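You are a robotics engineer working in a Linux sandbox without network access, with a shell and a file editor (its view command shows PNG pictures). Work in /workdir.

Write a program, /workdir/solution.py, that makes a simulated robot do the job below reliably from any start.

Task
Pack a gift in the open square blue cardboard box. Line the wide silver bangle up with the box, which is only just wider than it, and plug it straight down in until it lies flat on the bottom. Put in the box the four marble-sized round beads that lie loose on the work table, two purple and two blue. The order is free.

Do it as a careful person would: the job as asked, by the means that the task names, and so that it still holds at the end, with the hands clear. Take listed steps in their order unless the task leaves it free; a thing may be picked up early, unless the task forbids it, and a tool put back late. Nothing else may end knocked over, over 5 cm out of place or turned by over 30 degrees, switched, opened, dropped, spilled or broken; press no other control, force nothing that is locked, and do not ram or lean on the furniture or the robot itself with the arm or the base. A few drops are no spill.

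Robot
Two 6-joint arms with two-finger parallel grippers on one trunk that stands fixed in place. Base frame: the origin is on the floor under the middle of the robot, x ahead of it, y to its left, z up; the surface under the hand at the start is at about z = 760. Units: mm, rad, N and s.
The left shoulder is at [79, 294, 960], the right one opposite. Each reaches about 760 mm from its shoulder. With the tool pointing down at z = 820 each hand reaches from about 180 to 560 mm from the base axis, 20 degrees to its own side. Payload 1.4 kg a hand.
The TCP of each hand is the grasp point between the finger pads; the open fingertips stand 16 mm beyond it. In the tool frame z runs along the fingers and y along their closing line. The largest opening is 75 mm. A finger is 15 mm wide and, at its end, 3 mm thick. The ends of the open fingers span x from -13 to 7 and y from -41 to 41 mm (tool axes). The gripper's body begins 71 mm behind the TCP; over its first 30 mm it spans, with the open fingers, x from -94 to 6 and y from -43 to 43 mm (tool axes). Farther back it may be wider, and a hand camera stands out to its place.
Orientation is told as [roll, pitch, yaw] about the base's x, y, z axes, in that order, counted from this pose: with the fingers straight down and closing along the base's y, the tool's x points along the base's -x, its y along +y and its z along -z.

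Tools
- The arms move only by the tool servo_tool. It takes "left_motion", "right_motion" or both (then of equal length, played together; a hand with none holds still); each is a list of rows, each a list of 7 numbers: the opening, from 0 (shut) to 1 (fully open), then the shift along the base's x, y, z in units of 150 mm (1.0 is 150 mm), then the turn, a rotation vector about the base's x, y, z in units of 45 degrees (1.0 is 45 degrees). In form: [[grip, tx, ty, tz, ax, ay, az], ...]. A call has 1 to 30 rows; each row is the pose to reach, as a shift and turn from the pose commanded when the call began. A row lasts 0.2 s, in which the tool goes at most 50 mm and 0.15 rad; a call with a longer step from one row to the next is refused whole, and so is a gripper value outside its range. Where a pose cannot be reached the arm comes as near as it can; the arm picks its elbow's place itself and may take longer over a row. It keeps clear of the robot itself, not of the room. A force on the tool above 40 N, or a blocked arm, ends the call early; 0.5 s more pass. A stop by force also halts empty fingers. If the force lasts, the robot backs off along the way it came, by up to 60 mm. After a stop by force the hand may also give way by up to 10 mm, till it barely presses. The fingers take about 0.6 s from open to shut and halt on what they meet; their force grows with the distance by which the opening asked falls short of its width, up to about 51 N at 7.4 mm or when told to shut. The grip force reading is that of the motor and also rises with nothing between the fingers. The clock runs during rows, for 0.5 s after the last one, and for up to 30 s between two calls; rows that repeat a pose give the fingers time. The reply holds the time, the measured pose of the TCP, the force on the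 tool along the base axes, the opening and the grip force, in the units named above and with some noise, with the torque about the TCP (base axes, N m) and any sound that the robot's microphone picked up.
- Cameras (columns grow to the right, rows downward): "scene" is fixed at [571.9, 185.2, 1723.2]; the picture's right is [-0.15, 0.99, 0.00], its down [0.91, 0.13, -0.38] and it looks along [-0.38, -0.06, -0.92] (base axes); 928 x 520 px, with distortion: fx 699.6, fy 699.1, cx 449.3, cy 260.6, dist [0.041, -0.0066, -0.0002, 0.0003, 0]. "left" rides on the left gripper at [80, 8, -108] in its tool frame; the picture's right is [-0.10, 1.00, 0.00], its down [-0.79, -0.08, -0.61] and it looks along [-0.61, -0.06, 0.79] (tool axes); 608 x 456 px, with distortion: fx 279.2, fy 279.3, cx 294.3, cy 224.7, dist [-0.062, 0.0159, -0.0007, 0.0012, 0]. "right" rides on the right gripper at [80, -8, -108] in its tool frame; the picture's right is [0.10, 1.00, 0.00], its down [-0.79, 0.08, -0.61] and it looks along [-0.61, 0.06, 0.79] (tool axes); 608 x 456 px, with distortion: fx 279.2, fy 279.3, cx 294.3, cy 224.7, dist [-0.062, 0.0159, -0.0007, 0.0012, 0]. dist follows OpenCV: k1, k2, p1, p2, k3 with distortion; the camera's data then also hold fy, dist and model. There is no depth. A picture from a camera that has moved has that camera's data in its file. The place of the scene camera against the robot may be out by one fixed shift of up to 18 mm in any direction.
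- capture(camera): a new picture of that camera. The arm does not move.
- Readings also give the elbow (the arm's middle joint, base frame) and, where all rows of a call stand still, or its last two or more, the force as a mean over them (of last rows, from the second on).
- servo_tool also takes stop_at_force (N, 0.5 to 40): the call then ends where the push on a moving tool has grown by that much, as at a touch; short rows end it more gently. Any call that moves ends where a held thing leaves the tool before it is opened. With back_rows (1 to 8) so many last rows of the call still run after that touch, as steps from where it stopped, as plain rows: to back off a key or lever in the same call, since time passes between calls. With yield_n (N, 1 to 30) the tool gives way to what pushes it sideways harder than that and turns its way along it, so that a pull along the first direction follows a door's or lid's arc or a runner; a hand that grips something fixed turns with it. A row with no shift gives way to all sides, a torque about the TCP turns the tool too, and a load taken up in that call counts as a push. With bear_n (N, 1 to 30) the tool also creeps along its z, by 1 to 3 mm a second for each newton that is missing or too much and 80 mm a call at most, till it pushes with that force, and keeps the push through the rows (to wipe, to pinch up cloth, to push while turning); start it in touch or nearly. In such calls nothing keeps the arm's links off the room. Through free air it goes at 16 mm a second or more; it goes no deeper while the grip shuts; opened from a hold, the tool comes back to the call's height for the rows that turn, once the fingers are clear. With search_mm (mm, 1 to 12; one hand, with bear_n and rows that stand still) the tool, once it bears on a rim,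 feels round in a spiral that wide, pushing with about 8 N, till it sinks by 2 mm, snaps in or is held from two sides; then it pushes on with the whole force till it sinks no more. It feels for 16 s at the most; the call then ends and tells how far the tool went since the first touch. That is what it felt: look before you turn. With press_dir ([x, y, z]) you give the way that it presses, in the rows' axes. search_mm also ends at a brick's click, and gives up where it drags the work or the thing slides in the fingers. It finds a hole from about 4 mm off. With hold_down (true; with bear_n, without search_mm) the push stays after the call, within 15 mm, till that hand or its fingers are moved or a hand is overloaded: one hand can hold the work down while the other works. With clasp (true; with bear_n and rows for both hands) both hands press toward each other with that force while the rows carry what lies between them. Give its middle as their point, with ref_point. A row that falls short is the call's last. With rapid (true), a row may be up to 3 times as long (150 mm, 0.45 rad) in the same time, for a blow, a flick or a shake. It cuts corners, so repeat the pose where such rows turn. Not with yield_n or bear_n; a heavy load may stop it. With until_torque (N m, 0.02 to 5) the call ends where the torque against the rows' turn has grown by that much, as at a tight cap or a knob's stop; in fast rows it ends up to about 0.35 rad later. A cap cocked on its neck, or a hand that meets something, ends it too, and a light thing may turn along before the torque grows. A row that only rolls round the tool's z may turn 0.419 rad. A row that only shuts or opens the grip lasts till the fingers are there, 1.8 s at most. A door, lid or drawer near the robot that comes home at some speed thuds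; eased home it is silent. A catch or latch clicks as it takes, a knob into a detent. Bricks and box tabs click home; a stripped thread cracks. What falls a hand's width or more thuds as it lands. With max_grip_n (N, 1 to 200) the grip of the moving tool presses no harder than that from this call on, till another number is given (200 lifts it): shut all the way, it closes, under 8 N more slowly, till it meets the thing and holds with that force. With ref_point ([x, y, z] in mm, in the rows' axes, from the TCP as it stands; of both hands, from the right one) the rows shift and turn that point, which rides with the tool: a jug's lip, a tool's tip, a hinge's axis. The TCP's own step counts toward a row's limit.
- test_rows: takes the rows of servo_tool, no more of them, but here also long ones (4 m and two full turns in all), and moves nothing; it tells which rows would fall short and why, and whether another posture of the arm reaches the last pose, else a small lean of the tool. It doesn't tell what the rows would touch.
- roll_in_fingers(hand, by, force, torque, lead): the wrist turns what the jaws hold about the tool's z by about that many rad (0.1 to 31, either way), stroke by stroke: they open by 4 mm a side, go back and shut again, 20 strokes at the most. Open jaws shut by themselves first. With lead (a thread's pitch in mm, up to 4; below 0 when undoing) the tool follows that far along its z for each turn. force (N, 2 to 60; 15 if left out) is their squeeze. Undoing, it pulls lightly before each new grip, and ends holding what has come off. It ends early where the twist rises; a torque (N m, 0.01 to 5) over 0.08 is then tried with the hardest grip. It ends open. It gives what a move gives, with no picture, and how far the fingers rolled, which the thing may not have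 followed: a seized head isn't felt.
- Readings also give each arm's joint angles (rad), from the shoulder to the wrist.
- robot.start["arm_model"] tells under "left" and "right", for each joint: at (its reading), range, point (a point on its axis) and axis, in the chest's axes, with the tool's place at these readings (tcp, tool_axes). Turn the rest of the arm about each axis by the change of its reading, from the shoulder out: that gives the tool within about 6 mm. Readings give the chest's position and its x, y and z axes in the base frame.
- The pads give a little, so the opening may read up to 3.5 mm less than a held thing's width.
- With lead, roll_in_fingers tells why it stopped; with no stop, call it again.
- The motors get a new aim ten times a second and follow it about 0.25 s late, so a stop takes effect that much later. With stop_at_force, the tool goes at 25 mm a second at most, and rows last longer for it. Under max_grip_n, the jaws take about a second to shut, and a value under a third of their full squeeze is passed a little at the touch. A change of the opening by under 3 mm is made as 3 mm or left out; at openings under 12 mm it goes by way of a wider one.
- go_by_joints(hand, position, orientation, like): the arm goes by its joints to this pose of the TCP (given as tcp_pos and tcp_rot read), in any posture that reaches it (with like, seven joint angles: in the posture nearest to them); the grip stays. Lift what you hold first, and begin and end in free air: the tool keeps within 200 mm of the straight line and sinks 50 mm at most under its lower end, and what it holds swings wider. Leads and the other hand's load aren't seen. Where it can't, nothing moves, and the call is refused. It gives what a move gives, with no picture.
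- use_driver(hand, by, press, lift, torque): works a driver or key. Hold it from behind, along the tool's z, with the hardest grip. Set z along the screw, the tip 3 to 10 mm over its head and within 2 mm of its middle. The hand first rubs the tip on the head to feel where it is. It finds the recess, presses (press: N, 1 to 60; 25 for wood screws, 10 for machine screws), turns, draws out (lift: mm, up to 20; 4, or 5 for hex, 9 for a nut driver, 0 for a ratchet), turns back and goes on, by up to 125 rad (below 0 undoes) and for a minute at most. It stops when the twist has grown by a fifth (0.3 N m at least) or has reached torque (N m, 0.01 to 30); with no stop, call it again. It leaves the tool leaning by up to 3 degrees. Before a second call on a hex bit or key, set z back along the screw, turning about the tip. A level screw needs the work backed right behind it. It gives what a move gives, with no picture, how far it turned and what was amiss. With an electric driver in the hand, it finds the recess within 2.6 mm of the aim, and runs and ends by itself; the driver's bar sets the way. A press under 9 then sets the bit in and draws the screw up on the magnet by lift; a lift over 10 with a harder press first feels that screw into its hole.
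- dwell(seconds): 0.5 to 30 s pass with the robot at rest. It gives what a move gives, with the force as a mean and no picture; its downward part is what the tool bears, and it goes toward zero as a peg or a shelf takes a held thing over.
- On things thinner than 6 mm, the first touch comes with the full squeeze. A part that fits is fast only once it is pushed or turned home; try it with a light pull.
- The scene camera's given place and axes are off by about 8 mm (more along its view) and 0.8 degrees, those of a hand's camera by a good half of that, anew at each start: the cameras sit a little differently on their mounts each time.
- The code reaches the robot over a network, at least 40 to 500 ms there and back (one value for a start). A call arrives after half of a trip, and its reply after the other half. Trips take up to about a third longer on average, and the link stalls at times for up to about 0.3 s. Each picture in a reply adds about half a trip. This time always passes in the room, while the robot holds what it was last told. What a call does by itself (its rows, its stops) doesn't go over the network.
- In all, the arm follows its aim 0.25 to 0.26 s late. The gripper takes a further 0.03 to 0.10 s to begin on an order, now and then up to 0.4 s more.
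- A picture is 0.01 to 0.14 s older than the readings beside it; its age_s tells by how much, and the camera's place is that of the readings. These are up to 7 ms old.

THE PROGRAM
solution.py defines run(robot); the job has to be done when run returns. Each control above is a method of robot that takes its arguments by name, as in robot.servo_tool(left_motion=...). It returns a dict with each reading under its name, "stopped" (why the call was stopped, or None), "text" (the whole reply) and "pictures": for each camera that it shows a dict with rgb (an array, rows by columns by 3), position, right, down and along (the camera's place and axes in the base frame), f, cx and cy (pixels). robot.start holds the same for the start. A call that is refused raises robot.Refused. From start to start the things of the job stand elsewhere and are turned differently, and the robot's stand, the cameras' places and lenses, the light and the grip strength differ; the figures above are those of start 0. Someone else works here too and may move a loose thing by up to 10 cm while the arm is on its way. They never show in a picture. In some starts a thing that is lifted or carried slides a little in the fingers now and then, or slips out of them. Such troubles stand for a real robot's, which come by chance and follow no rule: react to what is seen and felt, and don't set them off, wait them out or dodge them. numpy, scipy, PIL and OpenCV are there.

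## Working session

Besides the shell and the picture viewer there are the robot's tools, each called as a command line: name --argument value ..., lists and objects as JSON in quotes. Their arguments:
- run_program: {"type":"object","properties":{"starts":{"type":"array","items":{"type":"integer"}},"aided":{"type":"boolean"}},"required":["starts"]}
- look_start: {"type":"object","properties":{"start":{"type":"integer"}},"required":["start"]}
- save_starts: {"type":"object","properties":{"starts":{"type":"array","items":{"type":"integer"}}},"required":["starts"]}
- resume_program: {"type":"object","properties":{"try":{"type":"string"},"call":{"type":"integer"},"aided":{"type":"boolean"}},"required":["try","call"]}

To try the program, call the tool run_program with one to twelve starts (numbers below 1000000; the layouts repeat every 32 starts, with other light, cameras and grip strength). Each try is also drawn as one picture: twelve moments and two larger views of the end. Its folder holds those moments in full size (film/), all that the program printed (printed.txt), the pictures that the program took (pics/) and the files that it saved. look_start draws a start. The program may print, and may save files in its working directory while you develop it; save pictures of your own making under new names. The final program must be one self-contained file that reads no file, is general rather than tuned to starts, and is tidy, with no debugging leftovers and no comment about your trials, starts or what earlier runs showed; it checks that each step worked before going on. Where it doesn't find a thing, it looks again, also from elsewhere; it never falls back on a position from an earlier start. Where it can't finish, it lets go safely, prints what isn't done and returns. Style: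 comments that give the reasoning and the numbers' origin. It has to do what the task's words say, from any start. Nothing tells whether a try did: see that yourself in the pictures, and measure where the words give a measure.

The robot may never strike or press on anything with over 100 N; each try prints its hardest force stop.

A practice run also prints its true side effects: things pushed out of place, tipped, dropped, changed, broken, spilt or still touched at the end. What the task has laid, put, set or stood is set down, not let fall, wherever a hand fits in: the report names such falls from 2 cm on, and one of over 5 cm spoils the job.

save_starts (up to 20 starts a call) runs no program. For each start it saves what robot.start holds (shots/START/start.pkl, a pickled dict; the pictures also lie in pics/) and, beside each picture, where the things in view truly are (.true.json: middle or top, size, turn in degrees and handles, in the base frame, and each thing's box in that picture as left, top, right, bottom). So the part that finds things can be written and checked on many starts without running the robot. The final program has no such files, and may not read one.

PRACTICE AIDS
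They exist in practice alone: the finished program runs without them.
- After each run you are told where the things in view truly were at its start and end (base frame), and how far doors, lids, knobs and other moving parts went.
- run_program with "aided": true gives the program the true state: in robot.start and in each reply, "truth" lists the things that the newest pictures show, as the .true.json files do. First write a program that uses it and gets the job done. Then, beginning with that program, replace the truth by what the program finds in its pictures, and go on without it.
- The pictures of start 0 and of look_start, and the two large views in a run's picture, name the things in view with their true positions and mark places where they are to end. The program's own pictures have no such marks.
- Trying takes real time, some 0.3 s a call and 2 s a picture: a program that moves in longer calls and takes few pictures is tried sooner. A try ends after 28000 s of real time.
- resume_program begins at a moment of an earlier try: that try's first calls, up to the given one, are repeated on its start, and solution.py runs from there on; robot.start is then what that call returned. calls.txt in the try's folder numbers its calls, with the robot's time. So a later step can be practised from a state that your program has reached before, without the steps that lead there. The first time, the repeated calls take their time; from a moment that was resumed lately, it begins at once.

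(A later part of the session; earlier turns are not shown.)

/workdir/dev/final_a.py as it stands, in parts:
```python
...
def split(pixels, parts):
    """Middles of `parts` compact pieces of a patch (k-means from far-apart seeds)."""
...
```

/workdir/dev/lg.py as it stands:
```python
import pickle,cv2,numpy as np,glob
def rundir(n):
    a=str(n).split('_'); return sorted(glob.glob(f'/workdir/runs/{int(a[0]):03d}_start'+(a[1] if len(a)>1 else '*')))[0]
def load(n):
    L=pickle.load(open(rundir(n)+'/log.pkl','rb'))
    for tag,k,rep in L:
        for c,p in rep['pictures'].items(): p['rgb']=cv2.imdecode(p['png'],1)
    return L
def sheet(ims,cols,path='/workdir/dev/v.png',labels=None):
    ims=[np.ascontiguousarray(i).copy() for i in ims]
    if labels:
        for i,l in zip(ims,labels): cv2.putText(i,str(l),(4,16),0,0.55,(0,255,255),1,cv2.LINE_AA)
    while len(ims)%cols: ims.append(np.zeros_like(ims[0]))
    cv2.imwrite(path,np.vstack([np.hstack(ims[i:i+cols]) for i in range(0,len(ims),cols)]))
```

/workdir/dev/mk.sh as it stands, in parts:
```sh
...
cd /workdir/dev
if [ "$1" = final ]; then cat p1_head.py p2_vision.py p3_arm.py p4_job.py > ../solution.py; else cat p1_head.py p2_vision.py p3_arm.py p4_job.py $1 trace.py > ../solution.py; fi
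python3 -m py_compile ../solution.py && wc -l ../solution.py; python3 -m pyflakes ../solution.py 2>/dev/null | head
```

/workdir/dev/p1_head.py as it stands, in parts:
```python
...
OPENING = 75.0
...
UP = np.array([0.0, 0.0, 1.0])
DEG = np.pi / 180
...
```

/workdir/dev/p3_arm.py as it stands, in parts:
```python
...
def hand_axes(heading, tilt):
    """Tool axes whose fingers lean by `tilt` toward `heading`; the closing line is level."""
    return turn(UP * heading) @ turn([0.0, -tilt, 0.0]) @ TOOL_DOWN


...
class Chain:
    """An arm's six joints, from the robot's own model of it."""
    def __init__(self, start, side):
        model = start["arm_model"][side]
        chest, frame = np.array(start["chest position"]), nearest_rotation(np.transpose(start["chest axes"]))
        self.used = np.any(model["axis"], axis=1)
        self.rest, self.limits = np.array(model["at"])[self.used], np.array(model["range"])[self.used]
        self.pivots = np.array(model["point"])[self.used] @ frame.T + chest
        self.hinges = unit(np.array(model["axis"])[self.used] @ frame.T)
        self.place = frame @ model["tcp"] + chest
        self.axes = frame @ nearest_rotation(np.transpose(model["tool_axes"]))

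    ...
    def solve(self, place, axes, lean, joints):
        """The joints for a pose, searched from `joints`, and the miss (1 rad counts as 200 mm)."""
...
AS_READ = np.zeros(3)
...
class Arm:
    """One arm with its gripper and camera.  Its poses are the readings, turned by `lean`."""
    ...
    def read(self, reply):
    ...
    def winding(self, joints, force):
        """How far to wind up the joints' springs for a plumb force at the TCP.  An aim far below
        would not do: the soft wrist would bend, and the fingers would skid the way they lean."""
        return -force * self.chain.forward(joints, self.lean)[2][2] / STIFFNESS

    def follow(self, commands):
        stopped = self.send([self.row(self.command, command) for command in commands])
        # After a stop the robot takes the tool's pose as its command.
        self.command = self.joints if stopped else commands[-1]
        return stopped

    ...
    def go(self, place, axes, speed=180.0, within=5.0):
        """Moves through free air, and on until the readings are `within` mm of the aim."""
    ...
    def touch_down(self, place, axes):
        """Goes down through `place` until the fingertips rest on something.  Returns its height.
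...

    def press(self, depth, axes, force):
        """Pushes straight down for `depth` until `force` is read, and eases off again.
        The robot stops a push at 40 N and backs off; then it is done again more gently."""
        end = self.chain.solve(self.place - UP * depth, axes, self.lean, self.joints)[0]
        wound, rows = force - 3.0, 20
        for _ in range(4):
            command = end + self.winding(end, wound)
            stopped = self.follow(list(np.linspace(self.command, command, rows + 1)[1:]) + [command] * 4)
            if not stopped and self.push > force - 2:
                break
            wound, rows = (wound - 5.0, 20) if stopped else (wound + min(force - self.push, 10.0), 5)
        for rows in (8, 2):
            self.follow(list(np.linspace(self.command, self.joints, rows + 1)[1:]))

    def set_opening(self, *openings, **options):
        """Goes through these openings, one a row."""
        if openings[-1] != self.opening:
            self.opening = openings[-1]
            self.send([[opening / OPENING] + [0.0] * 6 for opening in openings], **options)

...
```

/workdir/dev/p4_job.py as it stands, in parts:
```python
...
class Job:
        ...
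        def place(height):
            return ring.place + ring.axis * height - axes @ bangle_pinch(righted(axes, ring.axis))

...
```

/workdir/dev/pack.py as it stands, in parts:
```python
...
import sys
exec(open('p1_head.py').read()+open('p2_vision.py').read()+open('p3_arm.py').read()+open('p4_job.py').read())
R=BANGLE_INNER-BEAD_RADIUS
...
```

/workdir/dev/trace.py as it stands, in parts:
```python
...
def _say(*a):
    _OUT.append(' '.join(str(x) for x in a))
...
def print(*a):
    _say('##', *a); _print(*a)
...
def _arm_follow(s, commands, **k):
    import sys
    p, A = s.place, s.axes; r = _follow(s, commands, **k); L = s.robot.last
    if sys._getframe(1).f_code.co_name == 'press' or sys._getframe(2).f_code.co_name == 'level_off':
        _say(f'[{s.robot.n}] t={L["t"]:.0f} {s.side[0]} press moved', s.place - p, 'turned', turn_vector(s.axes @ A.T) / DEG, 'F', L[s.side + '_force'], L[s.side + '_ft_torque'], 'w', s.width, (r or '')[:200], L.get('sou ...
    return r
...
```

View /workdir/dev/v.png

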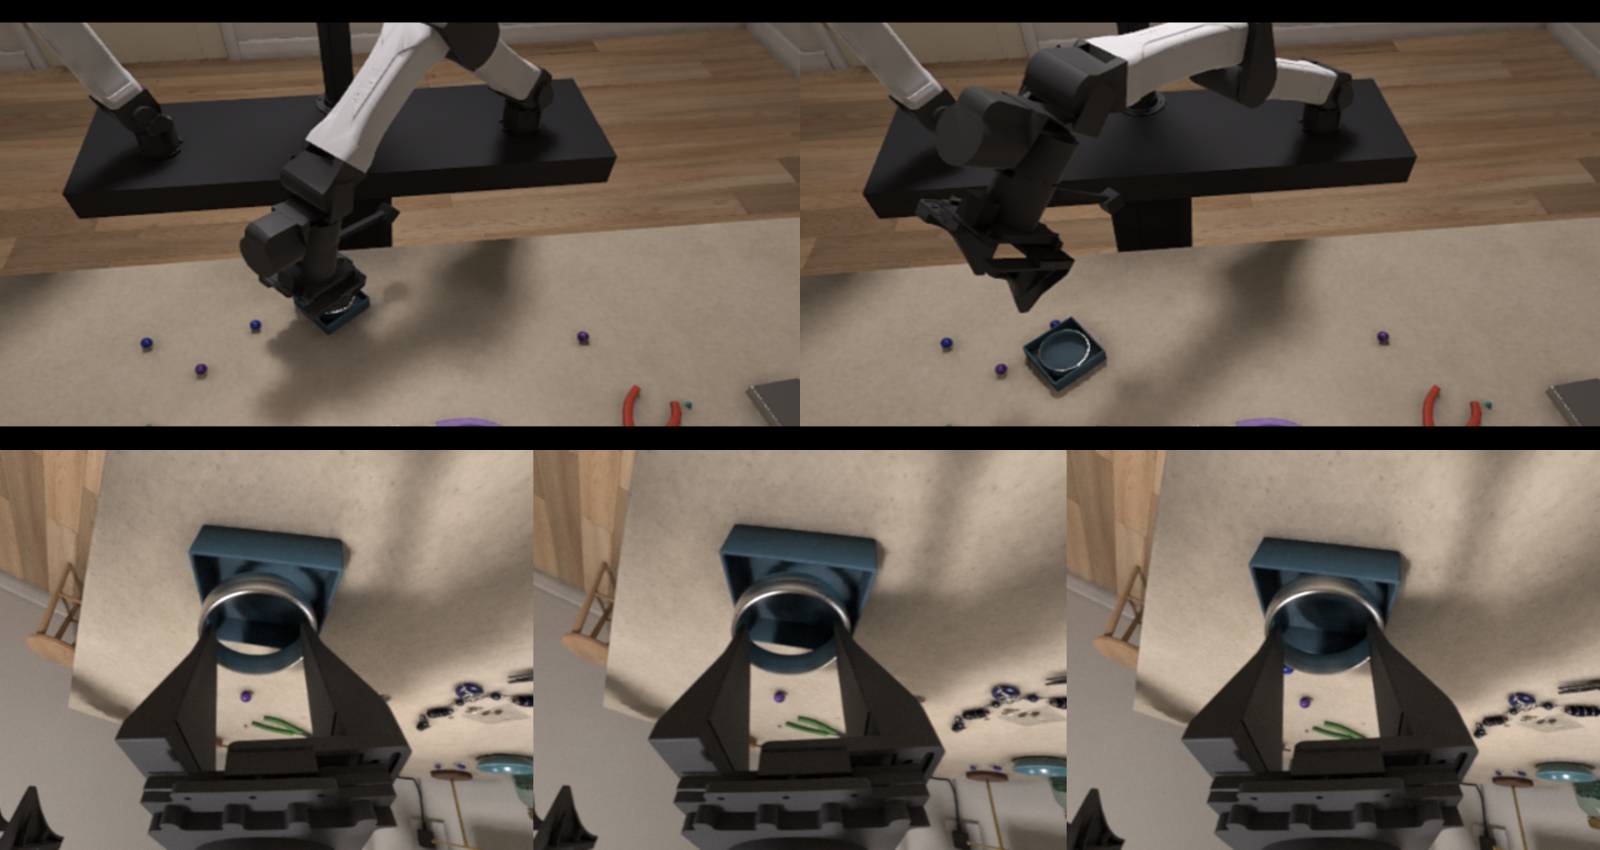

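run_program --starts '[22,19]' --aided true

```text
start 22: the program ran to its end; ended at 262 s after 150 calls; force stops 0; side effects: none; picture: runs/047_start22/film.png
truly, at the start (base frame, mm): silver bangle middle [335.0, 168.0, 769.0], turned -97.0 degrees; gift box middle [362.0, -47.0, 773.0], turned -53.0 degrees; large amethyst bead middle [463.0, -214.0, 768.0], turned 2.0 degrees; large amethyst bead middle [461.0, 306.0, 768.0], turned -135.0 degrees; large lapis bead middle [411.0, -294.0, 768.0], turned 63.0 degrees; large lapis bead middle [395.0, -146.0, 768.0], turned -31.0 degrees; round-nose pliers handle middle [589.0, -265.0, 764.0], turned to -0.0 degrees (shut 17.0, open 0.0); round pendant blank middle [566.0, -82.0, 761.0], turned -90.0 degrees; round-nose pliers middle [613.0, -292.0, 764.0], turned 28.0 degrees; chain-nose pliers middle [580.0, 97.0, 764.0], turned -90.0 degrees; peacock pendant middle [588.0, -2.0, 766.0], turned -90.0 degrees; chain-nose pliers handle middle [616.0, 105.0, 764.0], turned to -0.0 degrees (shut 17.0, open 0.0); stone bead link middle [639.0, -68.0, 764.0], turned 174.0 degrees; wire-wrapped silk bead middle [633.0, 34.0, 765.0], turned -128.0 degrees; flat-nose pliers middle [607.0, 323.0, 764.0], turned -18.0 degrees; wire-wrapped silk bead middle [663.0, -79.0, 765.0], turned -39.0 degrees
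truly, at the end (base frame, mm): silver bangle middle [369.0, -35.0, 773.0], turned -124.0 degrees; gift box middle [369.0, -35.0, 773.0], turned -55.0 degrees; large amethyst bead middle [376.0, -29.0, 772.0], turned 57.0 degrees; large amethyst bead middle [375.0, -51.0, 772.0], turned 169.0 degrees; large lapis bead middle [360.0, -44.0, 772.0], turned 51.0 degrees; large lapis bead middle [347.0, -27.0, 772.0], turned -41.0 degrees; leather polishing block middle [570.0, -530.0, 772.0], turned -20.0 degrees; steel bench block middle [590.0, 520.0, 769.0], turned -84.0 degrees; turquoise bead middle [575.0, 405.0, 764.0], turned -43.0 degrees; howlite bead middle [560.0, -355.0, 764.0], turned 4.0 degrees; flat-nose pliers middle [607.0, 323.0, 764.0], turned -18.0 degrees; flat-nose pliers handle middle [610.0, 358.0, 764.0], turned to -0.0 degrees (shut 17.0, open 0.0); round-nose pliers middle [613.0, -292.0, 764.0], turned 28.0 degrees; measuring jug middle [620.0, -730.0, 832.0], turned 155.0 degrees
truly, parts that move: round-nose pliers handle turns from 17 (shut) to 0 (open) degrees: -0 at the start, -0 to -0 on the way, -0 at the end; chain-nose pliers handle turns from 17 (shut) to 0 (open) degrees: -0 at the start, -0 to -0 on the way, -0 at the end; flat-nose pliers handle turns from 17 (shut) to 0 (open) degrees: -0 at the start, -0 to -0 on the way, -0 at the end

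start 19: the program ran to its end; ended at 291 s after 197 calls; force stops 0; side effects: none; picture: runs/047_start19/film.png
truly, at the start (base frame, mm): silver bangle middle [380.0, 227.0, 769.0], turned -127.0 degrees; gift box middle [516.0, -76.0, 773.0], turned 16.0 degrees; large amethyst bead middle [327.0, -141.0, 768.0], turned 98.0 degrees; large amethyst bead middle [337.0, 396.0, 768.0], turned -111.0 degrees; large lapis bead middle [456.0, -225.0, 768.0], turned 132.0 degrees; large lapis bead middle [379.0, -64.0, 768.0], turned 52.0 degrees; round pendant blank middle [616.0, -82.0, 761.0], turned -90.0 degrees; round-nose pliers handle middle [639.0, -265.0, 764.0], turned to -0.0 degrees (shut 17.0, open 0.0); peacock pendant middle [638.0, -3.0, 766.0], turned -90.0 degrees; copper disc middle [615.0, 585.0, 761.0], turned -90.0 degrees; howlite bead middle [610.0, -355.0, 764.0], turned 4.0 degrees; steel bench block middle [640.0, 520.0, 769.0], turned -84.0 degrees; round-nose pliers middle [663.0, -292.0, 764.0], turned 28.0 degrees; stone bead link middle [659.0, -18.0, 764.0], turned -90.0 degrees; wire-wrapped silk bead middle [676.0, -44.0, 765.0], turned -91.0 degrees; stone bead link middle [659.0, 13.0, 764.0], turned 90.0 degrees
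truly, at the end (base frame, mm): silver bangle middle [491.0, -77.0, 773.0], turned 180.0 degrees; gift box middle [491.0, -77.0, 773.0], turned 13.0 degrees; large amethyst bead middle [475.0, -84.0, 772.0], turned 92.0 degrees; large amethyst bead middle [497.0, -81.0, 772.0], turned 178.0 degrees; large lapis bead middle [512.0, -75.0, 772.0], turned 61.0 degrees; large lapis bead middle [486.0, -60.0, 772.0], turned -1.0 degrees; leather polishing block middle [620.0, -530.0, 772.0], turned -20.0 degrees; howlite bead middle [610.0, -355.0, 764.0], turned 4.0 degrees
truly, parts that move: round-nose pliers handle turns from 17 (shut) to 0 (open) degrees: -0 at the start, -0 to -0 on the way, -0 at the end; chain-nose pliers handle turns from 17 (shut) to 0 (open) degrees: -0 at the start, -0 to -0 on the way, -0 at the end; flat-nose pliers handle turns from 17 (shut) to 0 (open) degrees: -0 at the start, -0 to -0 on the way, -0 at the end
```

```bash
cd /workdir; (cd dev; python3 tt.py 47_22 26 48 | cut -c1-200); cat > solution.py <<'E'
def run(robot):
    s=robot.start
    print("\n".join(l for l in s["text"].split("\n") if not l.startswith(("right","chest"))))
    r=robot.capture(camera="left")
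    print([(t["name"],t["centre"],t.get("tilt")) for t in r["truth"] if "gift" in t["name"] or "bangle" in t["name"]])
E
```

```text
[26] t=49 l to [364.4 -41.1 829.8] rpy [-11.6 -18.4 -45.7] err [-0.6 2.5 -3.1] F [-4.8, 4.6, -0.8] w 51.0
[27] left TRUE ban(367,-45,811/13) box(362,-47,773/0) | Box [363.1 -48.6 760.5] yaw 34.6 lean [-1.9 1.1] 0.97
[28] t=51 l to [360.2 -42.8 820.9] rpy [-11.6 -18.4 -45.7] err [-2.5 3 -6.2] F [4.7, -4.0, -1.8] w 51.0
[29] left TRUE ban(360,-46,799/14) box(362,-47,773/0) | Box [361.5 -48 760.6] yaw 34.3 lean [0.4 0.3] 0.99
[30] t=53 l to [361 -43.2 821.1] rpy [-11.6 -18.4 -45.7] err [1.4 0.6 0.3] F [-0.3, -0.3, -3.3] w 51.0
[31] left TRUE ban(364,-51,806/14) box(362,-47,773/0) | Box [363.9 -45.9 760.2] yaw 34.7 lean [-0.4 -0.1] 0.97
[32] t=56 l to [362.6 -41.4 811.2] rpy [-11.6 -18.4 -45.7] err [-0.7 0.9 0.3] F [0.2, -0.8, 0.1] w 51.1
[33] left TRUE ban(363,-49,797/15) box(362,-47,773/0) | Box [363.2 -45.3 759.6] yaw 34.6 lean [0.2 -0.1] 0.99
[34] t=58 l to [364.7 -29.1 810.5] rpy [-11.6 -18.4 -45.7] err [-0.8 -1.8 0] F [3.9, -3.8, -2.6] w 51.1
[35] left TRUE ban(365,-39,796/14) box(365,-43,773/0) | Box [366 -42.2 760.2] yaw 35.1 lean [-0.2 0.4] 0.97
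[36] t=64 l press moved [-2.2 -0.2 -12.5] turned [12.6 -1.2 -0.7] F [-2.3, 3.1, 2.6] [-0.11, -0.01, -0.07] w 51.1
[37] t=70 l press moved [-3.8 1.4 -13.1] turned [1.1 -0.3 -0] F [2.5, -2.7, 24.6] [0.53, 0.17, -0.07] w 51.2
[38] t=73 l press moved [-1.4 1.5 -5.1] turned [0.4 0.2 -0.1] F [0.8, -0.3, 29.4] [0.01, -0.12, -0.04] w 51.2
[39] t=75 l press moved [0.2 0.5 -0.4] turned [-0 -0 0.1] F [2.7, -2.3, 32.6] [0.05, -0.15, -0.04] w 51.2
[40] t=78 l press moved [4.1 -5 10.1] turned [-1.1 -0.9 -0.1] F [-1.8, 3.8, 1.1] [0.05, -0.08, 0.03] w 51.3
[41] t=79 l press moved [-0.1 -0.5 0.5] turned [-0.2 0 -0] F [-2.4, 1.9, -1.4] [-0.04, -0.03, -0.02] w 51.3
[42] t=81 l opening 35 -> 35.3 force 0.1 moved [1 -1 1.6] F [-1.2, 0.8, -0.9]
[43] t=82 l to [361.7 -34.1 822.7] rpy [-0.8 -10.8 -49.2] err [3.3 -3.6 5.1] F [4.9, -4.3, -2.1] w 35.3
[44] t=84 l to [361.7 -34.1 822.7] rpy [-0.8 -10.8 -49.2] err [0.3 -1.4 0.4] F [3.7, -2.9, 0.2] w 35.3
[45] t=85 l opening 75 -> 75.0 force 0.1 moved [-0 -0.1 0] F [3.4, -2.6, -0.5]
[46] t=87 l to [366 -42.2 850.2] rpy [0 -10 -48.2] err [1.4 -0.4 4.1] F [-2.3, 3.5, 0.1] w 75.0
[47] left TRUE ban(364,-36,773/0) box(364,-37,773/0) | Box [363.7 -34.3 761.1] yaw 35.1 lean [1.3 -1.4] 0.92 |  | Ring [365.6 -36.2 781.9] lean [-1.2 0.9] 0.83
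[48] t=90 l opening 34 -> 33.9 force 0.0 moved [-0.5 0.2 -0.1] F [-4.7, 5.3, -1.0]
```

resume_program --try "046_start22" --call 40 --aided true

```text
start 22: the program ran to its end; ended at 77 s after 1 calls; force stops 0; side effects: bangle is still touched; picture: runs/048_start22/film.png
truly, at the start (base frame, mm): silver bangle middle [335.0, 168.0, 769.0], turned -97.0 degrees; gift box middle [362.0, -47.0, 773.0], turned -53.0 degrees; large amethyst bead middle [463.0, -214.0, 768.0], turned 2.0 degrees; large amethyst bead middle [461.0, 306.0, 768.0], turned -135.0 degrees; large lapis bead middle [411.0, -294.0, 768.0], turned 63.0 degrees; large lapis bead middle [395.0, -146.0, 768.0], turned -31.0 degrees; round-nose pliers handle middle [589.0, -265.0, 764.0], turned to -0.0 degrees (shut 17.0, open 0.0); round pendant blank middle [566.0, -82.0, 761.0], turned -90.0 degrees; round-nose pliers middle [613.0, -292.0, 764.0], turned 28.0 degrees; chain-nose pliers middle [580.0, 97.0, 764.0], turned -90.0 degrees; peacock pendant middle [588.0, -2.0, 766.0], turned -90.0 degrees; chain-nose pliers handle middle [616.0, 105.0, 764.0], turned to -0.0 degrees (shut 17.0, open 0.0); stone bead link middle [639.0, -68.0, 764.0], turned 174.0 degrees; wire-wrapped silk bead middle [633.0, 34.0, 765.0], turned -128.0 degrees; flat-nose pliers middle [607.0, 323.0, 764.0], turned -18.0 degrees; wire-wrapped silk bead middle [663.0, -79.0, 765.0], turned -39.0 degrees
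truly, at the end (base frame, mm): silver bangle middle [360.0, -31.0, 773.0], turned -118.0 degrees; gift box middle [360.0, -31.0, 773.0], turned -50.0 degrees; large amethyst bead middle [463.0, -214.0, 768.0], turned 2.0 degrees; large amethyst bead middle [461.0, 306.0, 768.0], turned -135.0 degrees; large lapis bead middle [411.0, -294.0, 768.0], turned 63.0 degrees; large lapis bead middle [395.0, -146.0, 768.0], turned -31.0 degrees; round pendant blank middle [566.0, -82.0, 761.0], turned -90.0 degrees; peacock pendant middle [588.0, -2.0, 766.0], turned -90.0 degrees; stone bead link middle [609.0, -18.0, 764.0], turned -90.0 degrees; stone bead link middle [609.0, 13.0, 764.0], turned 90.0 degrees; chain-nose pliers middle [580.0, 97.0, 764.0], turned -90.0 degrees; wire-wrapped silk bead middle [626.0, -43.0, 765.0], turned -91.0 degrees; wire-wrapped silk bead middle [633.0, 34.0, 765.0], turned -128.0 degrees; stone bead link middle [639.0, -68.0, 764.0], turned 174.0 degrees; chain-nose pliers handle middle [616.0, 105.0, 764.0], turned to -0.0 degrees (shut 17.0, open 0.0); lobster clasp middle [659.0, -6.0, 762.0], turned -32.0 degrees
truly, parts that move: round-nose pliers handle turns from 17 (shut) to 0 (open) degrees: -0 at the start, -0 to -0 on the way, -0 at the end; chain-nose pliers handle turns from 17 (shut) to 0 (open) degrees: -0 at the start, -0 to -0 on the way, -0 at the end; flat-nose pliers handle turns from 17 (shut) to 0 (open) degrees: -0 at the start, -0 to -0 on the way, -0 at the end
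t: 75.4
left_tcp_pos: [358.3, -27.5, 780.6]
left_tcp_rot: [-0.032, -0.141, -0.852]
left_force: [3.2, -2.8, 30.6]
left_mean force: [2.51, -2.84, 29.86]
left_ft_torque: [0.06, -0.1, 0.01]
left_width: 52.3
left_grasp_force: 0.0
left_joint angles: [0.82, 0.88, 0.0, 1.356, 0.768, 1.534, -0.031]
left_elbow: [211.9, 137.2, 1127.9]
left joints allow a turn about the tool's z of: [2.094, -2.094]
[('silver bangle', [360.0, -31.0, 773.0], 0), ('gift box', [360.0, -31.0, 773.0], 0)]
```

resume_program --try "046_start22" --call 41 --aided true

```text
start 22: the program ran to its end; ended at 79 s after 1 calls; force stops 0; side effects: gift box was pushed out of place; bangle is still touched; picture: runs/049_start22/film.png
truly, at the start (base frame, mm): silver bangle middle [335.0, 168.0, 769.0], turned -97.0 degrees; gift box middle [362.0, -47.0, 773.0], turned -53.0 degrees; large amethyst bead middle [463.0, -214.0, 768.0], turned 2.0 degrees; large amethyst bead middle [461.0, 306.0, 768.0], turned -135.0 degrees; large lapis bead middle [411.0, -294.0, 768.0], turned 63.0 degrees; large lapis bead middle [395.0, -146.0, 768.0], turned -31.0 degrees; round-nose pliers handle middle [589.0, -265.0, 764.0], turned to -0.0 degrees (shut 17.0, open 0.0); round pendant blank middle [566.0, -82.0, 761.0], turned -90.0 degrees; round-nose pliers middle [613.0, -292.0, 764.0], turned 28.0 degrees; chain-nose pliers middle [580.0, 97.0, 764.0], turned -90.0 degrees; peacock pendant middle [588.0, -2.0, 766.0], turned -90.0 degrees; chain-nose pliers handle middle [616.0, 105.0, 764.0], turned to -0.0 degrees (shut 17.0, open 0.0); stone bead link middle [639.0, -68.0, 764.0], turned 174.0 degrees; wire-wrapped silk bead middle [633.0, 34.0, 765.0], turned -128.0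 degrees; flat-nose pliers middle [607.0, 323.0, 764.0], turned -18.0 degrees; wire-wrapped silk bead middle [663.0, -79.0, 765.0], turned -39.0 degrees
truly, at the end (base frame, mm): silver bangle middle [402.0, -76.0, 834.0], turned -119.0 degrees; gift box middle [402.0, -76.0, 834.0], turned -50.0 degrees; large amethyst bead middle [463.0, -214.0, 768.0], turned 2.0 degrees; large amethyst bead middle [461.0, 306.0, 768.0], turned -135.0 degrees; large lapis bead middle [411.0, -294.0, 768.0], turned 63.0 degrees; large lapis bead middle [395.0, -146.0, 768.0], turned -31.0 degrees; round pendant blank middle [566.0, -82.0, 761.0], turned -90.0 degrees; peacock pendant middle [588.0, -2.0, 766.0], turned -90.0 degrees; stone bead link middle [609.0, -18.0, 764.0], turned -90.0 degrees; stone bead link middle [609.0, 13.0, 764.0], turned 90.0 degrees; wire-wrapped silk bead middle [626.0, -43.0, 765.0], turned -91.0 degrees; stone bead link middle [639.0, -68.0, 764.0], turned 174.0 degrees; wire-wrapped silk bead middle [633.0, 34.0, 765.0], turned -128.0 degrees; chain-nose pliers middle [580.0, 97.0, 764.0], turned -90.0 degrees; wire-wrapped silk bead middle [663.0, -79.0, 765.0], turned -39.0 degrees; lobster clasp middle [659.0, -6.0, 762.0], turned -32.0 degrees
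truly, parts that move: round-nose pliers handle turns from 17 (shut) to 0 (open) degrees: -0 at the start, -0 to -0 on the way, -0 at the end; chain-nose pliers handle turns from 17 (shut) to 0 (open) degrees: -0 at the start, -0 to -0 on the way, -0 at the end
t: 78.4
left_tcp_pos: [398.4, -71.6, 849.6]
left_tcp_rot: [-0.037, -0.346, -0.848]
left_force: [-4.0, 5.9, -3.3]
left_ft_torque: [-0.05, -0.04, -0.09]
left_width: 51.6
left_grasp_force: 0.1
left_joint angles: [0.819, 0.831, 0.0, 1.168, 0.798, 1.524, -0.028]
left_elbow: [206.9, 143.1, 1138.0]
left joints allow a turn about the tool's z of: [2.094, -2.094]
[('silver bangle', [402.0, -76.0, 834.0], 11), ('gift box', [402.0, -76.0, 834.0], 11)]
```

resume_program --try "046_start22" --call 44 --aided true

```text
start 22: the program ran to its end; ended at 84 s after 1 calls; force stops 0; side effects: gift box was pushed out of place; picture: runs/050_start22/film.png
truly, at the start (base frame, mm): silver bangle middle [335.0, 168.0, 769.0], turned -97.0 degrees; gift box middle [362.0, -47.0, 773.0], turned -53.0 degrees; large amethyst bead middle [463.0, -214.0, 768.0], turned 2.0 degrees; large amethyst bead middle [461.0, 306.0, 768.0], turned -135.0 degrees; large lapis bead middle [411.0, -294.0, 768.0], turned 63.0 degrees; large lapis bead middle [395.0, -146.0, 768.0], turned -31.0 degrees; round-nose pliers handle middle [589.0, -265.0, 764.0], turned to -0.0 degrees (shut 17.0, open 0.0); round pendant blank middle [566.0, -82.0, 761.0], turned -90.0 degrees; round-nose pliers middle [613.0, -292.0, 764.0], turned 28.0 degrees; chain-nose pliers middle [580.0, 97.0, 764.0], turned -90.0 degrees; peacock pendant middle [588.0, -2.0, 766.0], turned -90.0 degrees; chain-nose pliers handle middle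 [616.0, 105.0, 764.0], turned to -0.0 degrees (shut 17.0, open 0.0); stone bead link middle [639.0, -68.0, 764.0], turned 174.0 degrees; wire-wrapped silk bead middle [633.0, 34.0, 765.0], turned -128.0 degrees; flat-nose pliers middle [607.0, 323.0, 764.0], turned -18.0 degrees; wire-wrapped silk bead middle [663.0, -79.0, 765.0], turned -39.0 degrees
truly, at the end (base frame, mm): silver bangle middle [447.0, -129.0, 773.0], turned -122.0 degrees; gift box middle [448.0, -130.0, 773.0], turned -54.0 degrees; large amethyst bead middle [463.0, -214.0, 768.0], turned 2.0 degrees; large amethyst bead middle [461.0, 306.0, 768.0], turned -135.0 degrees; large lapis bead middle [411.0, -294.0, 768.0], turned 63.0 degrees; large lapis bead middle [395.0, -146.0, 768.0], turned -31.0 degrees; round pendant blank middle [566.0, -82.0, 761.0], turned -90.0 degrees; peacock pendant middle [588.0, -2.0, 766.0], turned -90.0 degrees; stone bead link middle [609.0, -18.0, 764.0], turned -90.0 degrees; wire-wrapped silk bead middle [626.0, -43.0, 765.0], turned -91.0 degrees; round-nose pliers handle middle [589.0, -265.0, 764.0], turned to -0.0 degrees (shut 17.0, open 0.0); stone bead link middle [639.0, -68.0, 764.0], turned 174.0 degrees; stone bead link middle [609.0, 13.0, 764.0], turned 90.0 degrees; wire-wrapped silk bead middle [663.0, -79.0, 765.0], turned -39.0 degrees; round-nose pliers middle [613.0, -292.0, 764.0], turned 28.0 degrees; lobster clasp middle [659.0, -6.0, 762.0], turned -32.0 degrees
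truly, parts that move: round-nose pliers handle turns from 17 (shut) to 0 (open) degrees: -0 at the start, -0 to -0 on the way, -0 at the end; chain-nose pliers handle turns from 17 (shut) to 0 (open) degrees: -0 at the start, -0 to -0 on the way, -0 at the end
t: 82.8
left_tcp_pos: [443.3, -122.0, 937.7]
left_tcp_rot: [-0.037, -0.599, -0.85]
left_force: [-4.6, 5.8, -1.9]
left_mean force: [-1.79, 2.21, -0.86]
left_ft_torque: [0.03, -0.07, 0.01]
left_width: 74.6
left_grasp_force: 0.0
left_joint angles: [0.82, 0.864, 0.0, 0.829, 0.85, 1.518, -0.024]
left_elbow: [210.9, 139.2, 1130.9]
left joints allow a turn about the tool's z of: [2.094, -2.094]
[('silver bangle', [447.0, -129.0, 773.0], 1), ('gift box', [448.0, -130.0, 773.0], 0)]
```

```bash
cd /workdir; cat > solution.py <<'E'
def say(n,r):
    print(n,r["t"],r["left_tcp_pos"],r["left_tcp_rot"],r["left_force"],r["left_joint angles"],r["stopped"],[l for l in r["text"].split("\n") if not l.startswith(("right","chest","left_","t:","left joints"))])
def run(robot):
    say("start",robot.start)
    print(robot.test_rows(left_motion=[[1,0,0,0,0,0,0]])["text"][:300])
    say("dwell",robot.dwell(seconds=0.5))
    say("zero",robot.servo_tool(left_motion=[[1,0,0,0,0,0,0]]*2))
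    for i in range(3):
        say("up",robot.servo_tool(left_motion=[[1,5/150,-5.5/150,12/150,-.024/.785,-.022/.785,0]]*2))
E
```

```text
(no output)
```

resume_program --try "046_start22" --call 40

```text
start 22: the program ran to its end; ended at 88 s after 6 calls; force stops 0; side effects: gift box was pushed out of place; bangle is still touched; picture: runs/051_start22/film.png
truly, at the start (base frame, mm): silver bangle middle [335.0, 168.0, 769.0], turned -97.0 degrees; gift box middle [362.0, -47.0, 773.0], turned -53.0 degrees; large amethyst bead middle [463.0, -214.0, 768.0], turned 2.0 degrees; large amethyst bead middle [461.0, 306.0, 768.0], turned -135.0 degrees; large lapis bead middle [411.0, -294.0, 768.0], turned 63.0 degrees; large lapis bead middle [395.0, -146.0, 768.0], turned -31.0 degrees; round-nose pliers handle middle [589.0, -265.0, 764.0], turned to -0.0 degrees (shut 17.0, open 0.0); round pendant blank middle [566.0, -82.0, 761.0], turned -90.0 degrees; round-nose pliers middle [613.0, -292.0, 764.0], turned 28.0 degrees; chain-nose pliers middle [580.0, 97.0, 764.0], turned -90.0 degrees; peacock pendant middle [588.0, -2.0, 766.0], turned -90.0 degrees; chain-nose pliers handle middle [616.0, 105.0, 764.0], turned to -0.0 degrees (shut 17.0, open 0.0); stone bead link middle [639.0, -68.0, 764.0], turned 174.0 degrees; wire-wrapped silk bead middle [633.0, 34.0, 765.0], turned -128.0 degrees; flat-nose pliers middle [607.0, 323.0, 764.0], turned -18.0 degrees; wire-wrapped silk bead middle [663.0, -79.0, 765.0], turned -39.0 degrees
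truly, at the end (base frame, mm): silver bangle middle [367.0, -37.0, 786.0], turned -118.0 degrees; gift box middle [367.0, -37.0, 786.0], turned -50.0 degrees; large amethyst bead middle [463.0, -214.0, 768.0], turned 2.0 degrees; large amethyst bead middle [461.0, 306.0, 768.0], turned -135.0 degrees; large lapis bead middle [411.0, -294.0, 768.0], turned 63.0 degrees; large lapis bead middle [395.0, -146.0, 768.0], turned -31.0 degrees; round pendant blank middle [566.0, -82.0, 761.0], turned -90.0 degrees; peacock pendant middle [588.0, -2.0, 766.0], turned -90.0 degrees; stone bead link middle [609.0, -18.0, 764.0], turned -90.0 degrees; stone bead link middle [609.0, 13.0, 764.0], turned 90.0 degrees; wire-wrapped silk bead middle [626.0, -43.0, 765.0], turned -91.0 degrees; chain-nose pliers middle [580.0, 97.0, 764.0], turned -90.0 degrees; stone bead link middle [639.0, -68.0, 764.0], turned 174.0 degrees; wire-wrapped silk bead middle [633.0, 34.0, 765.0], turned -128.0 degrees; chain-nose pliers handle middle [616.0, 105.0, 764.0], turned to -0.0 degrees (shut 17.0, open 0.0); lobster clasp middle [659.0, -6.0, 762.0], turned -32.0 degrees
truly, parts that move: round-nose pliers handle turns from 17 (shut) to 0 (open) degrees: -0 at the start, -0 to -0 on the way, -0 at the end; chain-nose pliers handle turns from 17 (shut) to 0 (open) degrees: -0 at the start, -0 to -0 on the way, -0 at the end
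start 75.4 [358.3, -27.5, 780.6] [-0.032, -0.141, -0.852] [3.2, -2.8, 30.6] [0.82, 0.88, 0.0, 1.356, 0.768, 1.534, -0.031] None []
every row is in reach
dwell 77.7 [358.1, -29.1, 789.5] [-0.051, -0.147, -0.841] [0.0, 1.3, 1.6] [0.817, 0.862, 0.0, 1.351, 0.784, 1.517, -0.024] None []
zero 83.9 [358.2, -29.1, 789.5] [-0.051, -0.147, -0.841] [0.1, 1.3, 2.8] [0.817, 0.862, 0.0, 1.351, 0.784, 1.517, -0.024] None []
up 85.2 [358.4, -28.9, 789.8] [-0.051, -0.148, -0.841] [2.7, -1.3, 0.5] [0.817, 0.86, 0.0, 1.351, 0.782, 1.517, -0.024] None []
up 86.5 [360.1, -30.1, 791.4] [-0.042, -0.157, -0.843] [1.0, -0.4, -2.7] [0.819, 0.857, 0.0, 1.351, 0.778, 1.525, -0.024] None []
up 87.9 [365.3, -35.1, 802.8] [-0.039, -0.187, -0.843] [0.6, 0.7, -3.5] [0.819, 0.838, 0.0, 1.337, 0.78, 1.527, -0.024] None []
```

```bash
cd /workdir; cat > solution.py <<'E'
def say(n,r):
    print(n,r["t"],r["left_tcp_pos"],r["left_force"],r["left_joint angles"],r["stopped"],[l for l in r["text"].split("\n") if not l.startswith(("right","chest","left_","t:","left joints"))])
def run(robot):
    say("start",robot.start)
    for i in range(5):
        say("dwell",robot.dwell(seconds=0.5 if i<3 else 5))
E
sed -n 36,42p runs/047_start22/calls.txt
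```

```text
36 64.2 s servo_tool
37 69.9 s servo_tool
38 72.7 s servo_tool
39 75.4 s servo_tool
40 78.0 s servo_tool
41 79.3 s servo_tool
42 80.8 s servo_tool
```

resume_program --try "047_start22" --call 39

```text
start 22: the program ran to its end; ended at 92 s after 5 calls; force stops 0; side effects: bangle is still touched; picture: runs/052_start22/film.png
truly, at the start (base frame, mm): silver bangle middle [335.0, 168.0, 769.0], turned -97.0 degrees; gift box middle [362.0, -47.0, 773.0], turned -53.0 degrees; large amethyst bead middle [463.0, -214.0, 768.0], turned 2.0 degrees; large amethyst bead middle [461.0, 306.0, 768.0], turned -135.0 degrees; large lapis bead middle [411.0, -294.0, 768.0], turned 63.0 degrees; large lapis bead middle [395.0, -146.0, 768.0], turned -31.0 degrees; round-nose pliers handle middle [589.0, -265.0, 764.0], turned to -0.0 degrees (shut 17.0, open 0.0); round pendant blank middle [566.0, -82.0, 761.0], turned -90.0 degrees; round-nose pliers middle [613.0, -292.0, 764.0], turned 28.0 degrees; chain-nose pliers middle [580.0, 97.0, 764.0], turned -90.0 degrees; peacock pendant middle [588.0, -2.0, 766.0], turned -90.0 degrees; chain-nose pliers handle middle [616.0, 105.0, 764.0], turned to -0.0 degrees (shut 17.0, open 0.0); stone bead link middle [639.0, -68.0, 764.0], turned 174.0 degrees; wire-wrapped silk bead middle [633.0, 34.0, 765.0], turned -128.0 degrees; flat-nose pliers middle [607.0, 323.0, 764.0], turned -18.0 degrees; wire-wrapped silk bead middle [663.0, -79.0, 765.0], turned -39.0 degrees
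truly, at the end (base frame, mm): silver bangle middle [364.0, -36.0, 773.0], turned -121.0 degrees; gift box middle [364.0, -36.0, 773.0], turned -52.0 degrees; large amethyst bead middle [463.0, -214.0, 768.0], turned 2.0 degrees; large amethyst bead middle [461.0, 306.0, 768.0], turned -135.0 degrees; large lapis bead middle [411.0, -294.0, 768.0], turned 63.0 degrees; large lapis bead middle [395.0, -146.0, 768.0], turned -31.0 degrees; round pendant blank middle [566.0, -82.0, 761.0], turned -90.0 degrees; peacock pendant middle [588.0, -2.0, 766.0], turned -90.0 degrees; chain-nose pliers middle [580.0, 97.0, 764.0], turned -90.0 degrees; wire-wrapped silk bead middle [633.0, 34.0, 765.0], turned -128.0 degrees; chain-nose pliers handle middle [616.0, 105.0, 764.0], turned to -0.0 degrees (shut 17.0, open 0.0); small clear bag middle [675.0, -1.0, 761.0]; round-nose pliers handle middle [589.0, -265.0, 764.0], turned to -0.0 degrees (shut 17.0, open 0.0); wire-wrapped silk bead middle [694.0, 60.0, 765.0], turned -79.0 degrees; round-nose pliers middle [613.0, -292.0, 764.0], turned 28.0 degrees; leather polishing block middle [570.0, -530.0, 772.0], turned -20.0 degrees
truly, parts that move: round-nose pliers handle turns from 17 (shut) to 0 (open) degrees: -0 at the start, -0 to -0 on the way, -0 at the end; chain-nose pliers handle turns from 17 (shut) to 0 (open) degrees: -0 at the start, -0 to -0 on the way, -0 at the end; flat-nose pliers handle turns from 17 (shut) to 0 (open) degrees: -0 at the start, -0 to -0 on the way, -0 at the end
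start 75.4 [356.4, -27.6, 779.7] [2.7, -2.1, 32.9] [0.822, 0.871, 0.0, 1.374, 0.752, 1.531, -0.03] None []
dwell 76.8 [356.4, -27.6, 779.7] [2.1, -2.4, 33.5] [0.822, 0.871, 0.0, 1.374, 0.752, 1.531, -0.03] None []
dwell 78.3 [356.4, -27.6, 779.7] [2.0, -2.5, 32.5] [0.822, 0.871, 0.0, 1.374, 0.752, 1.531, -0.03] None []
dwell 79.7 [356.4, -27.6, 779.7] [2.3, -1.5, 32.3] [0.822, 0.871, 0.0, 1.374, 0.752, 1.531, -0.03] None []
dwell 85.7 [356.4, -27.6, 779.7] [0.9, -2.4, 32.5] [0.822, 0.871, 0.0, 1.374, 0.752, 1.531, -0.03] None []
dwell 91.6 [356.4, -27.6, 779.7] [2.5, -1.9, 32.4] [0.822, 0.871, 0.0, 1.374, 0.752, 1.531, -0.03] None []
```

```bash
cd /workdir/dev; cp p3_arm.py p3_v11.py; python3 - <<'E'
s=open('p3_arm.py').read()
a=s.index("    def press(self, depth, axes, force):"); b=s.index("    def set_opening(")
s=s[:a]+'''    def wind(self, command, rows, still=0):
        """Winds the joints' springs up or down to `command`.  Returns why the robot stopped, or None.

        The robot may also give up a hard push between two calls without a word.  The force that is
        read is that of the springs, so this shows in it, and it counts as a stop."""
        stopped = self.follow(list(np.linspace(self.command, command, rows + 1)[1:]) + [command] * still)
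        newton = self.winding(self.joints, 1.0)
        if (self.command - self.joints) @ newton / (newton @ newton) > self.push + 15:
            self.command = self.joints + self.push * newton
            return "the push was given up"
        return stopped

    def press(self, depth, axes, force):
        """Pushes straight down for `depth` until `force` is read, and eases off again.
        The robot stops a push at 40 N and backs off; then it is done again more gently."""
        end = self.chain.solve(self.place - UP * depth, axes, self.lean, self.joints)[0]
        wound, rows = force - 3.0, 20
        for _ in range(4):
            stopped = self.wind(end + self.winding(end, wound), rows, still=4)
            if not stopped and self.push > force - 2:
                break
            wound, rows = (wound - 5.0, 20) if stopped else (wound + min(force - self.push, 10.0), 5)
        # The springs are wound by some 100 mm.  If the push is gone already, unwinding lifts the load
        # instead: so it starts with a small step, and sets the load down again if need be.
        pressed = self.place
        for share, rows in ((0.12, 1), (0.3, 3), (1.0, 6), (1.0, 2)):
            if self.wind(self.command + share * (self.joints - self.command), rows):
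                self.touch_down(pressed + UP * 8, axes)
                break

'''+s[b:]
open('p3_arm.py','w').write(s)
t=open('trace.py').read()
t=t.replace("sys._getframe(1).f_code.co_name == 'press'","sys._getframe(1).f_code.co_name == 'wind'")
t=t.replace("""        _say(f'[{s.robot.n}] t={L["t"]:.0f} {s.side[0]} press moved',""","""        nw = s.winding(s.joints, 1.0)
        _say(f'[{s.robot.n}] t={L["t"]:.0f} {s.side[0]} press believed {(s.command - s.joints) @ nw / (nw @ nw):.1f} moved',""")
open('trace.py','w').write(t)
# probe: the new ease-off from the failed try's call 40
import pickle
T=pickle.load(open('../runs/047_start22/trace.pkl','rb')); st=T['log'][0][1]
keep={k:st[k] for k in ('arm_model','chest position','chest axes')}
src=''.join(open(f).read() for f in ('p1_head.py','p2_vision.py','p3_arm.py','p4_job.py'))
src+='''
KEEP=%r
def run(robot):
    a=Arm.__new__(Arm); a.robot,a.side,a.chain,a.lean,a.opening,a.margin=robot,"left",Chain(KEEP,"left"),AS_READ,OPENING,20.
    a.read(robot.start); a.command=a.joints+a.winding(a.joints,33.); a.aim=a.joints
    f=a.follow
    def g(c):
        r=f(c); print(a.place.round(1),a.push,r); return r
    a.follow=g
    axes=hand_axes(-48.2*DEG,10*DEG); pressed=a.place
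    for share, rows in ((0.12, 1), (0.3, 3), (1.0, 6), (1.0, 2)):
        why=a.wind(a.command + share * (a.joints - a.command), rows)
        if why:
            print(why); a.touch_down(pressed + UP * 8, axes); break
    a.set_opening(a.width-16); a.go(a.place+UP*35,a.axes,80.,6.)
''' % keep
open('../solution.py','w').write(src)
E
awk 'length>120' p3_arm.py
```

```text
(no output)
```

resume_program --try "046_start22" --call 40

```text
start 22: the program ran to its end; ended at 87 s after 7 calls; force stops 0; side effects: none; picture: runs/053_start22/film.png
truly, at the start (base frame, mm): silver bangle middle [335.0, 168.0, 769.0], turned -97.0 degrees; gift box middle [362.0, -47.0, 773.0], turned -53.0 degrees; large amethyst bead middle [463.0, -214.0, 768.0], turned 2.0 degrees; large amethyst bead middle [461.0, 306.0, 768.0], turned -135.0 degrees; large lapis bead middle [411.0, -294.0, 768.0], turned 63.0 degrees; large lapis bead middle [395.0, -146.0, 768.0], turned -31.0 degrees; round-nose pliers handle middle [589.0, -265.0, 764.0], turned to -0.0 degrees (shut 17.0, open 0.0); round pendant blank middle [566.0, -82.0, 761.0], turned -90.0 degrees; round-nose pliers middle [613.0, -292.0, 764.0], turned 28.0 degrees; chain-nose pliers middle [580.0, 97.0, 764.0], turned -90.0 degrees; peacock pendant middle [588.0, -2.0, 766.0], turned -90.0 degrees; chain-nose pliers handle middle [616.0, 105.0, 764.0], turned to -0.0 degrees (shut 17.0, open 0.0); stone bead link middle [639.0, -68.0, 764.0], turned 174.0 degrees; wire-wrapped silk bead middle [633.0, 34.0, 765.0], turned -128.0 degrees; flat-nose pliers middle [607.0, 323.0, 764.0], turned -18.0 degrees; wire-wrapped silk bead middle [663.0, -79.0, 765.0], turned -39.0 degrees
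truly, at the end (base frame, mm): silver bangle middle [362.0, -32.0, 775.0], turned -118.0 degrees; gift box middle [363.0, -32.0, 773.0], turned -49.0 degrees; large amethyst bead middle [463.0, -214.0, 768.0], turned 2.0 degrees; large amethyst bead middle [461.0, 306.0, 768.0], turned -135.0 degrees; large lapis bead middle [411.0, -294.0, 768.0], turned 63.0 degrees; large lapis bead middle [395.0, -146.0, 768.0], turned -31.0 degrees; round pendant blank middle [566.0, -82.0, 761.0], turned -90.0 degrees; peacock pendant middle [588.0, -2.0, 766.0], turned -90.0 degrees; stone bead link middle [609.0, -18.0, 764.0], turned -90.0 degrees; stone bead link middle [609.0, 13.0, 764.0], turned 90.0 degrees; chain-nose pliers middle [580.0, 97.0, 764.0], turned -90.0 degrees; wire-wrapped silk bead middle [626.0, -43.0, 765.0], turned -91.0 degrees; wire-wrapped silk bead middle [633.0, 34.0, 765.0], turned -128.0 degrees; stone bead link middle [639.0, -68.0, 764.0], turned 174.0 degrees; chain-nose pliers handle middle [616.0, 105.0, 764.0], turned to -0.0 degrees (shut 17.0, open 0.0); lobster clasp middle [659.0, -6.0, 762.0], turned -32.0 degrees
truly, parts that move: round-nose pliers handle turns from 17 (shut) to 0 (open) degrees: -0 at the start, -0 to -0 on the way, -0 at the end; chain-nose pliers handle turns from 17 (shut) to 0 (open) degrees: -0 at the start, -0 to -0 on the way, -0 at the end
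[359.9 -30.8 790.4] -1.3 None
the push was given up
[359.4 -30.3 791.4] 5.6 None
[359.7 -30.1 789.9] 10.3 None
[359.4 -30.4 790.7] 2.9 None
[359.4 -28.8 817.1] -2.5 None
[361.3 -30.9 824.7] -1.8 None
```

```bash
cd /workdir; python3 - <<'E'
s=open('solution.py').read()
s=s.replace("""        r=f(c); print(a.place.round(1),a.push,r); return r
""","""        r=f(c); print(a.place.round(1),a.push,r,a.width,see()); return r
    def see():
        return [(t["centre"],t.get("tilt")) for t in robot.capture(camera="left")["truth"] if "gift" in t["name"] or "bangle" in t["name"]]
    print(see())
""").replace("a.set_opening(a.width-16);","a.set_opening(a.width-16); print('opened',see());")
open('solution.py','w').write(s)
E
```

```text
(no output)
```

resume_program --try "046_start22" --call 40 --aided true

```text
start 22: the program ran to its end; ended at 90 s after 13 calls; force stops 0; side effects: none; picture: runs/054_start22/film.png
truly, at the start (base frame, mm): silver bangle middle [335.0, 168.0, 769.0], turned -97.0 degrees; gift box middle [362.0, -47.0, 773.0], turned -53.0 degrees; large amethyst bead middle [463.0, -214.0, 768.0], turned 2.0 degrees; large amethyst bead middle [461.0, 306.0, 768.0], turned -135.0 degrees; large lapis bead middle [411.0, -294.0, 768.0], turned 63.0 degrees; large lapis bead middle [395.0, -146.0, 768.0], turned -31.0 degrees; round-nose pliers handle middle [589.0, -265.0, 764.0], turned to -0.0 degrees (shut 17.0, open 0.0); round pendant blank middle [566.0, -82.0, 761.0], turned -90.0 degrees; round-nose pliers middle [613.0, -292.0, 764.0], turned 28.0 degrees; chain-nose pliers middle [580.0, 97.0, 764.0], turned -90.0 degrees; peacock pendant middle [588.0, -2.0, 766.0], turned -90.0 degrees; chain-nose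 pliers handle middle [616.0, 105.0, 764.0], turned to -0.0 degrees (shut 17.0, open 0.0); stone bead link middle [639.0, -68.0, 764.0], turned 174.0 degrees; wire-wrapped silk bead middle [633.0, 34.0, 765.0], turned -128.0 degrees; flat-nose pliers middle [607.0, 323.0, 764.0], turned -18.0 degrees; wire-wrapped silk bead middle [663.0, -79.0, 765.0], turned -39.0 degrees
truly, at the end (base frame, mm): silver bangle middle [363.0, -32.0, 775.0], turned -118.0 degrees; gift box middle [364.0, -32.0, 773.0], turned -49.0 degrees; large amethyst bead middle [463.0, -214.0, 768.0], turned 2.0 degrees; large amethyst bead middle [461.0, 306.0, 768.0], turned -135.0 degrees; large lapis bead middle [411.0, -294.0, 768.0], turned 63.0 degrees; large lapis bead middle [395.0, -146.0, 768.0], turned -31.0 degrees; round pendant blank middle [566.0, -82.0, 761.0], turned -90.0 degrees; peacock pendant middle [588.0, -2.0, 766.0], turned -90.0 degrees; stone bead link middle [609.0, -18.0, 764.0], turned -90.0 degrees; stone bead link middle [609.0, 13.0, 764.0], turned 90.0 degrees; chain-nose pliers middle [580.0, 97.0, 764.0], turned -90.0 degrees; wire-wrapped silk bead middle [626.0, -43.0, 765.0], turned -91.0 degrees; stone bead link middle [639.0, -68.0, 764.0], turned 174.0 degrees; wire-wrapped silk bead middle [633.0, 34.0, 765.0], turned -128.0 degrees; chain-nose pliers handle middle [616.0, 105.0, 764.0], turned to -0.0 degrees (shut 17.0, open 0.0); lobster clasp middle [659.0, -6.0, 762.0], turned -32.0 degrees
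truly, parts that move: round-nose pliers handle turns from 17 (shut) to 0 (open) degrees: -0 at the start, -0 to -0 on the way, -0 at the end; chain-nose pliers handle turns from 17 (shut) to 0 (open) degrees: -0 at the start, -0 to -0 on the way, -0 at the end
[([360.0, -31.0, 773.0], 0), ([360.0, -31.0, 773.0], 0)]
[359.9 -29.7 790. ] -0.2 None 51.6 [([362.0, -31.0, 774.0], 1), ([362.0, -31.0, 774.0], 0)]
the push was given up
[360.  -30.2 791.9] 3.1 None 51.6 [([363.0, -32.0, 776.0], 3), ([363.0, -32.0, 776.0], 3)]
[360.  -30.7 790.2] 10.2 None 51.6 [([363.0, -32.0, 775.0], 3), ([364.0, -32.0, 773.0], 0)]
[359.9 -30.9 790.9] 1.5 None 51.6 [([363.0, -32.0, 775.0], 4), ([364.0, -32.0, 773.0], 0)]
opened [([363.0, -32.0, 775.0], 3), ([364.0, -32.0, 773.0], 0)]
[361.1 -32.8 822.5] -3.2 None 35.6 [([363.0, -32.0, 775.0], 3), ([364.0, -32.0, 773.0], 0)]
```

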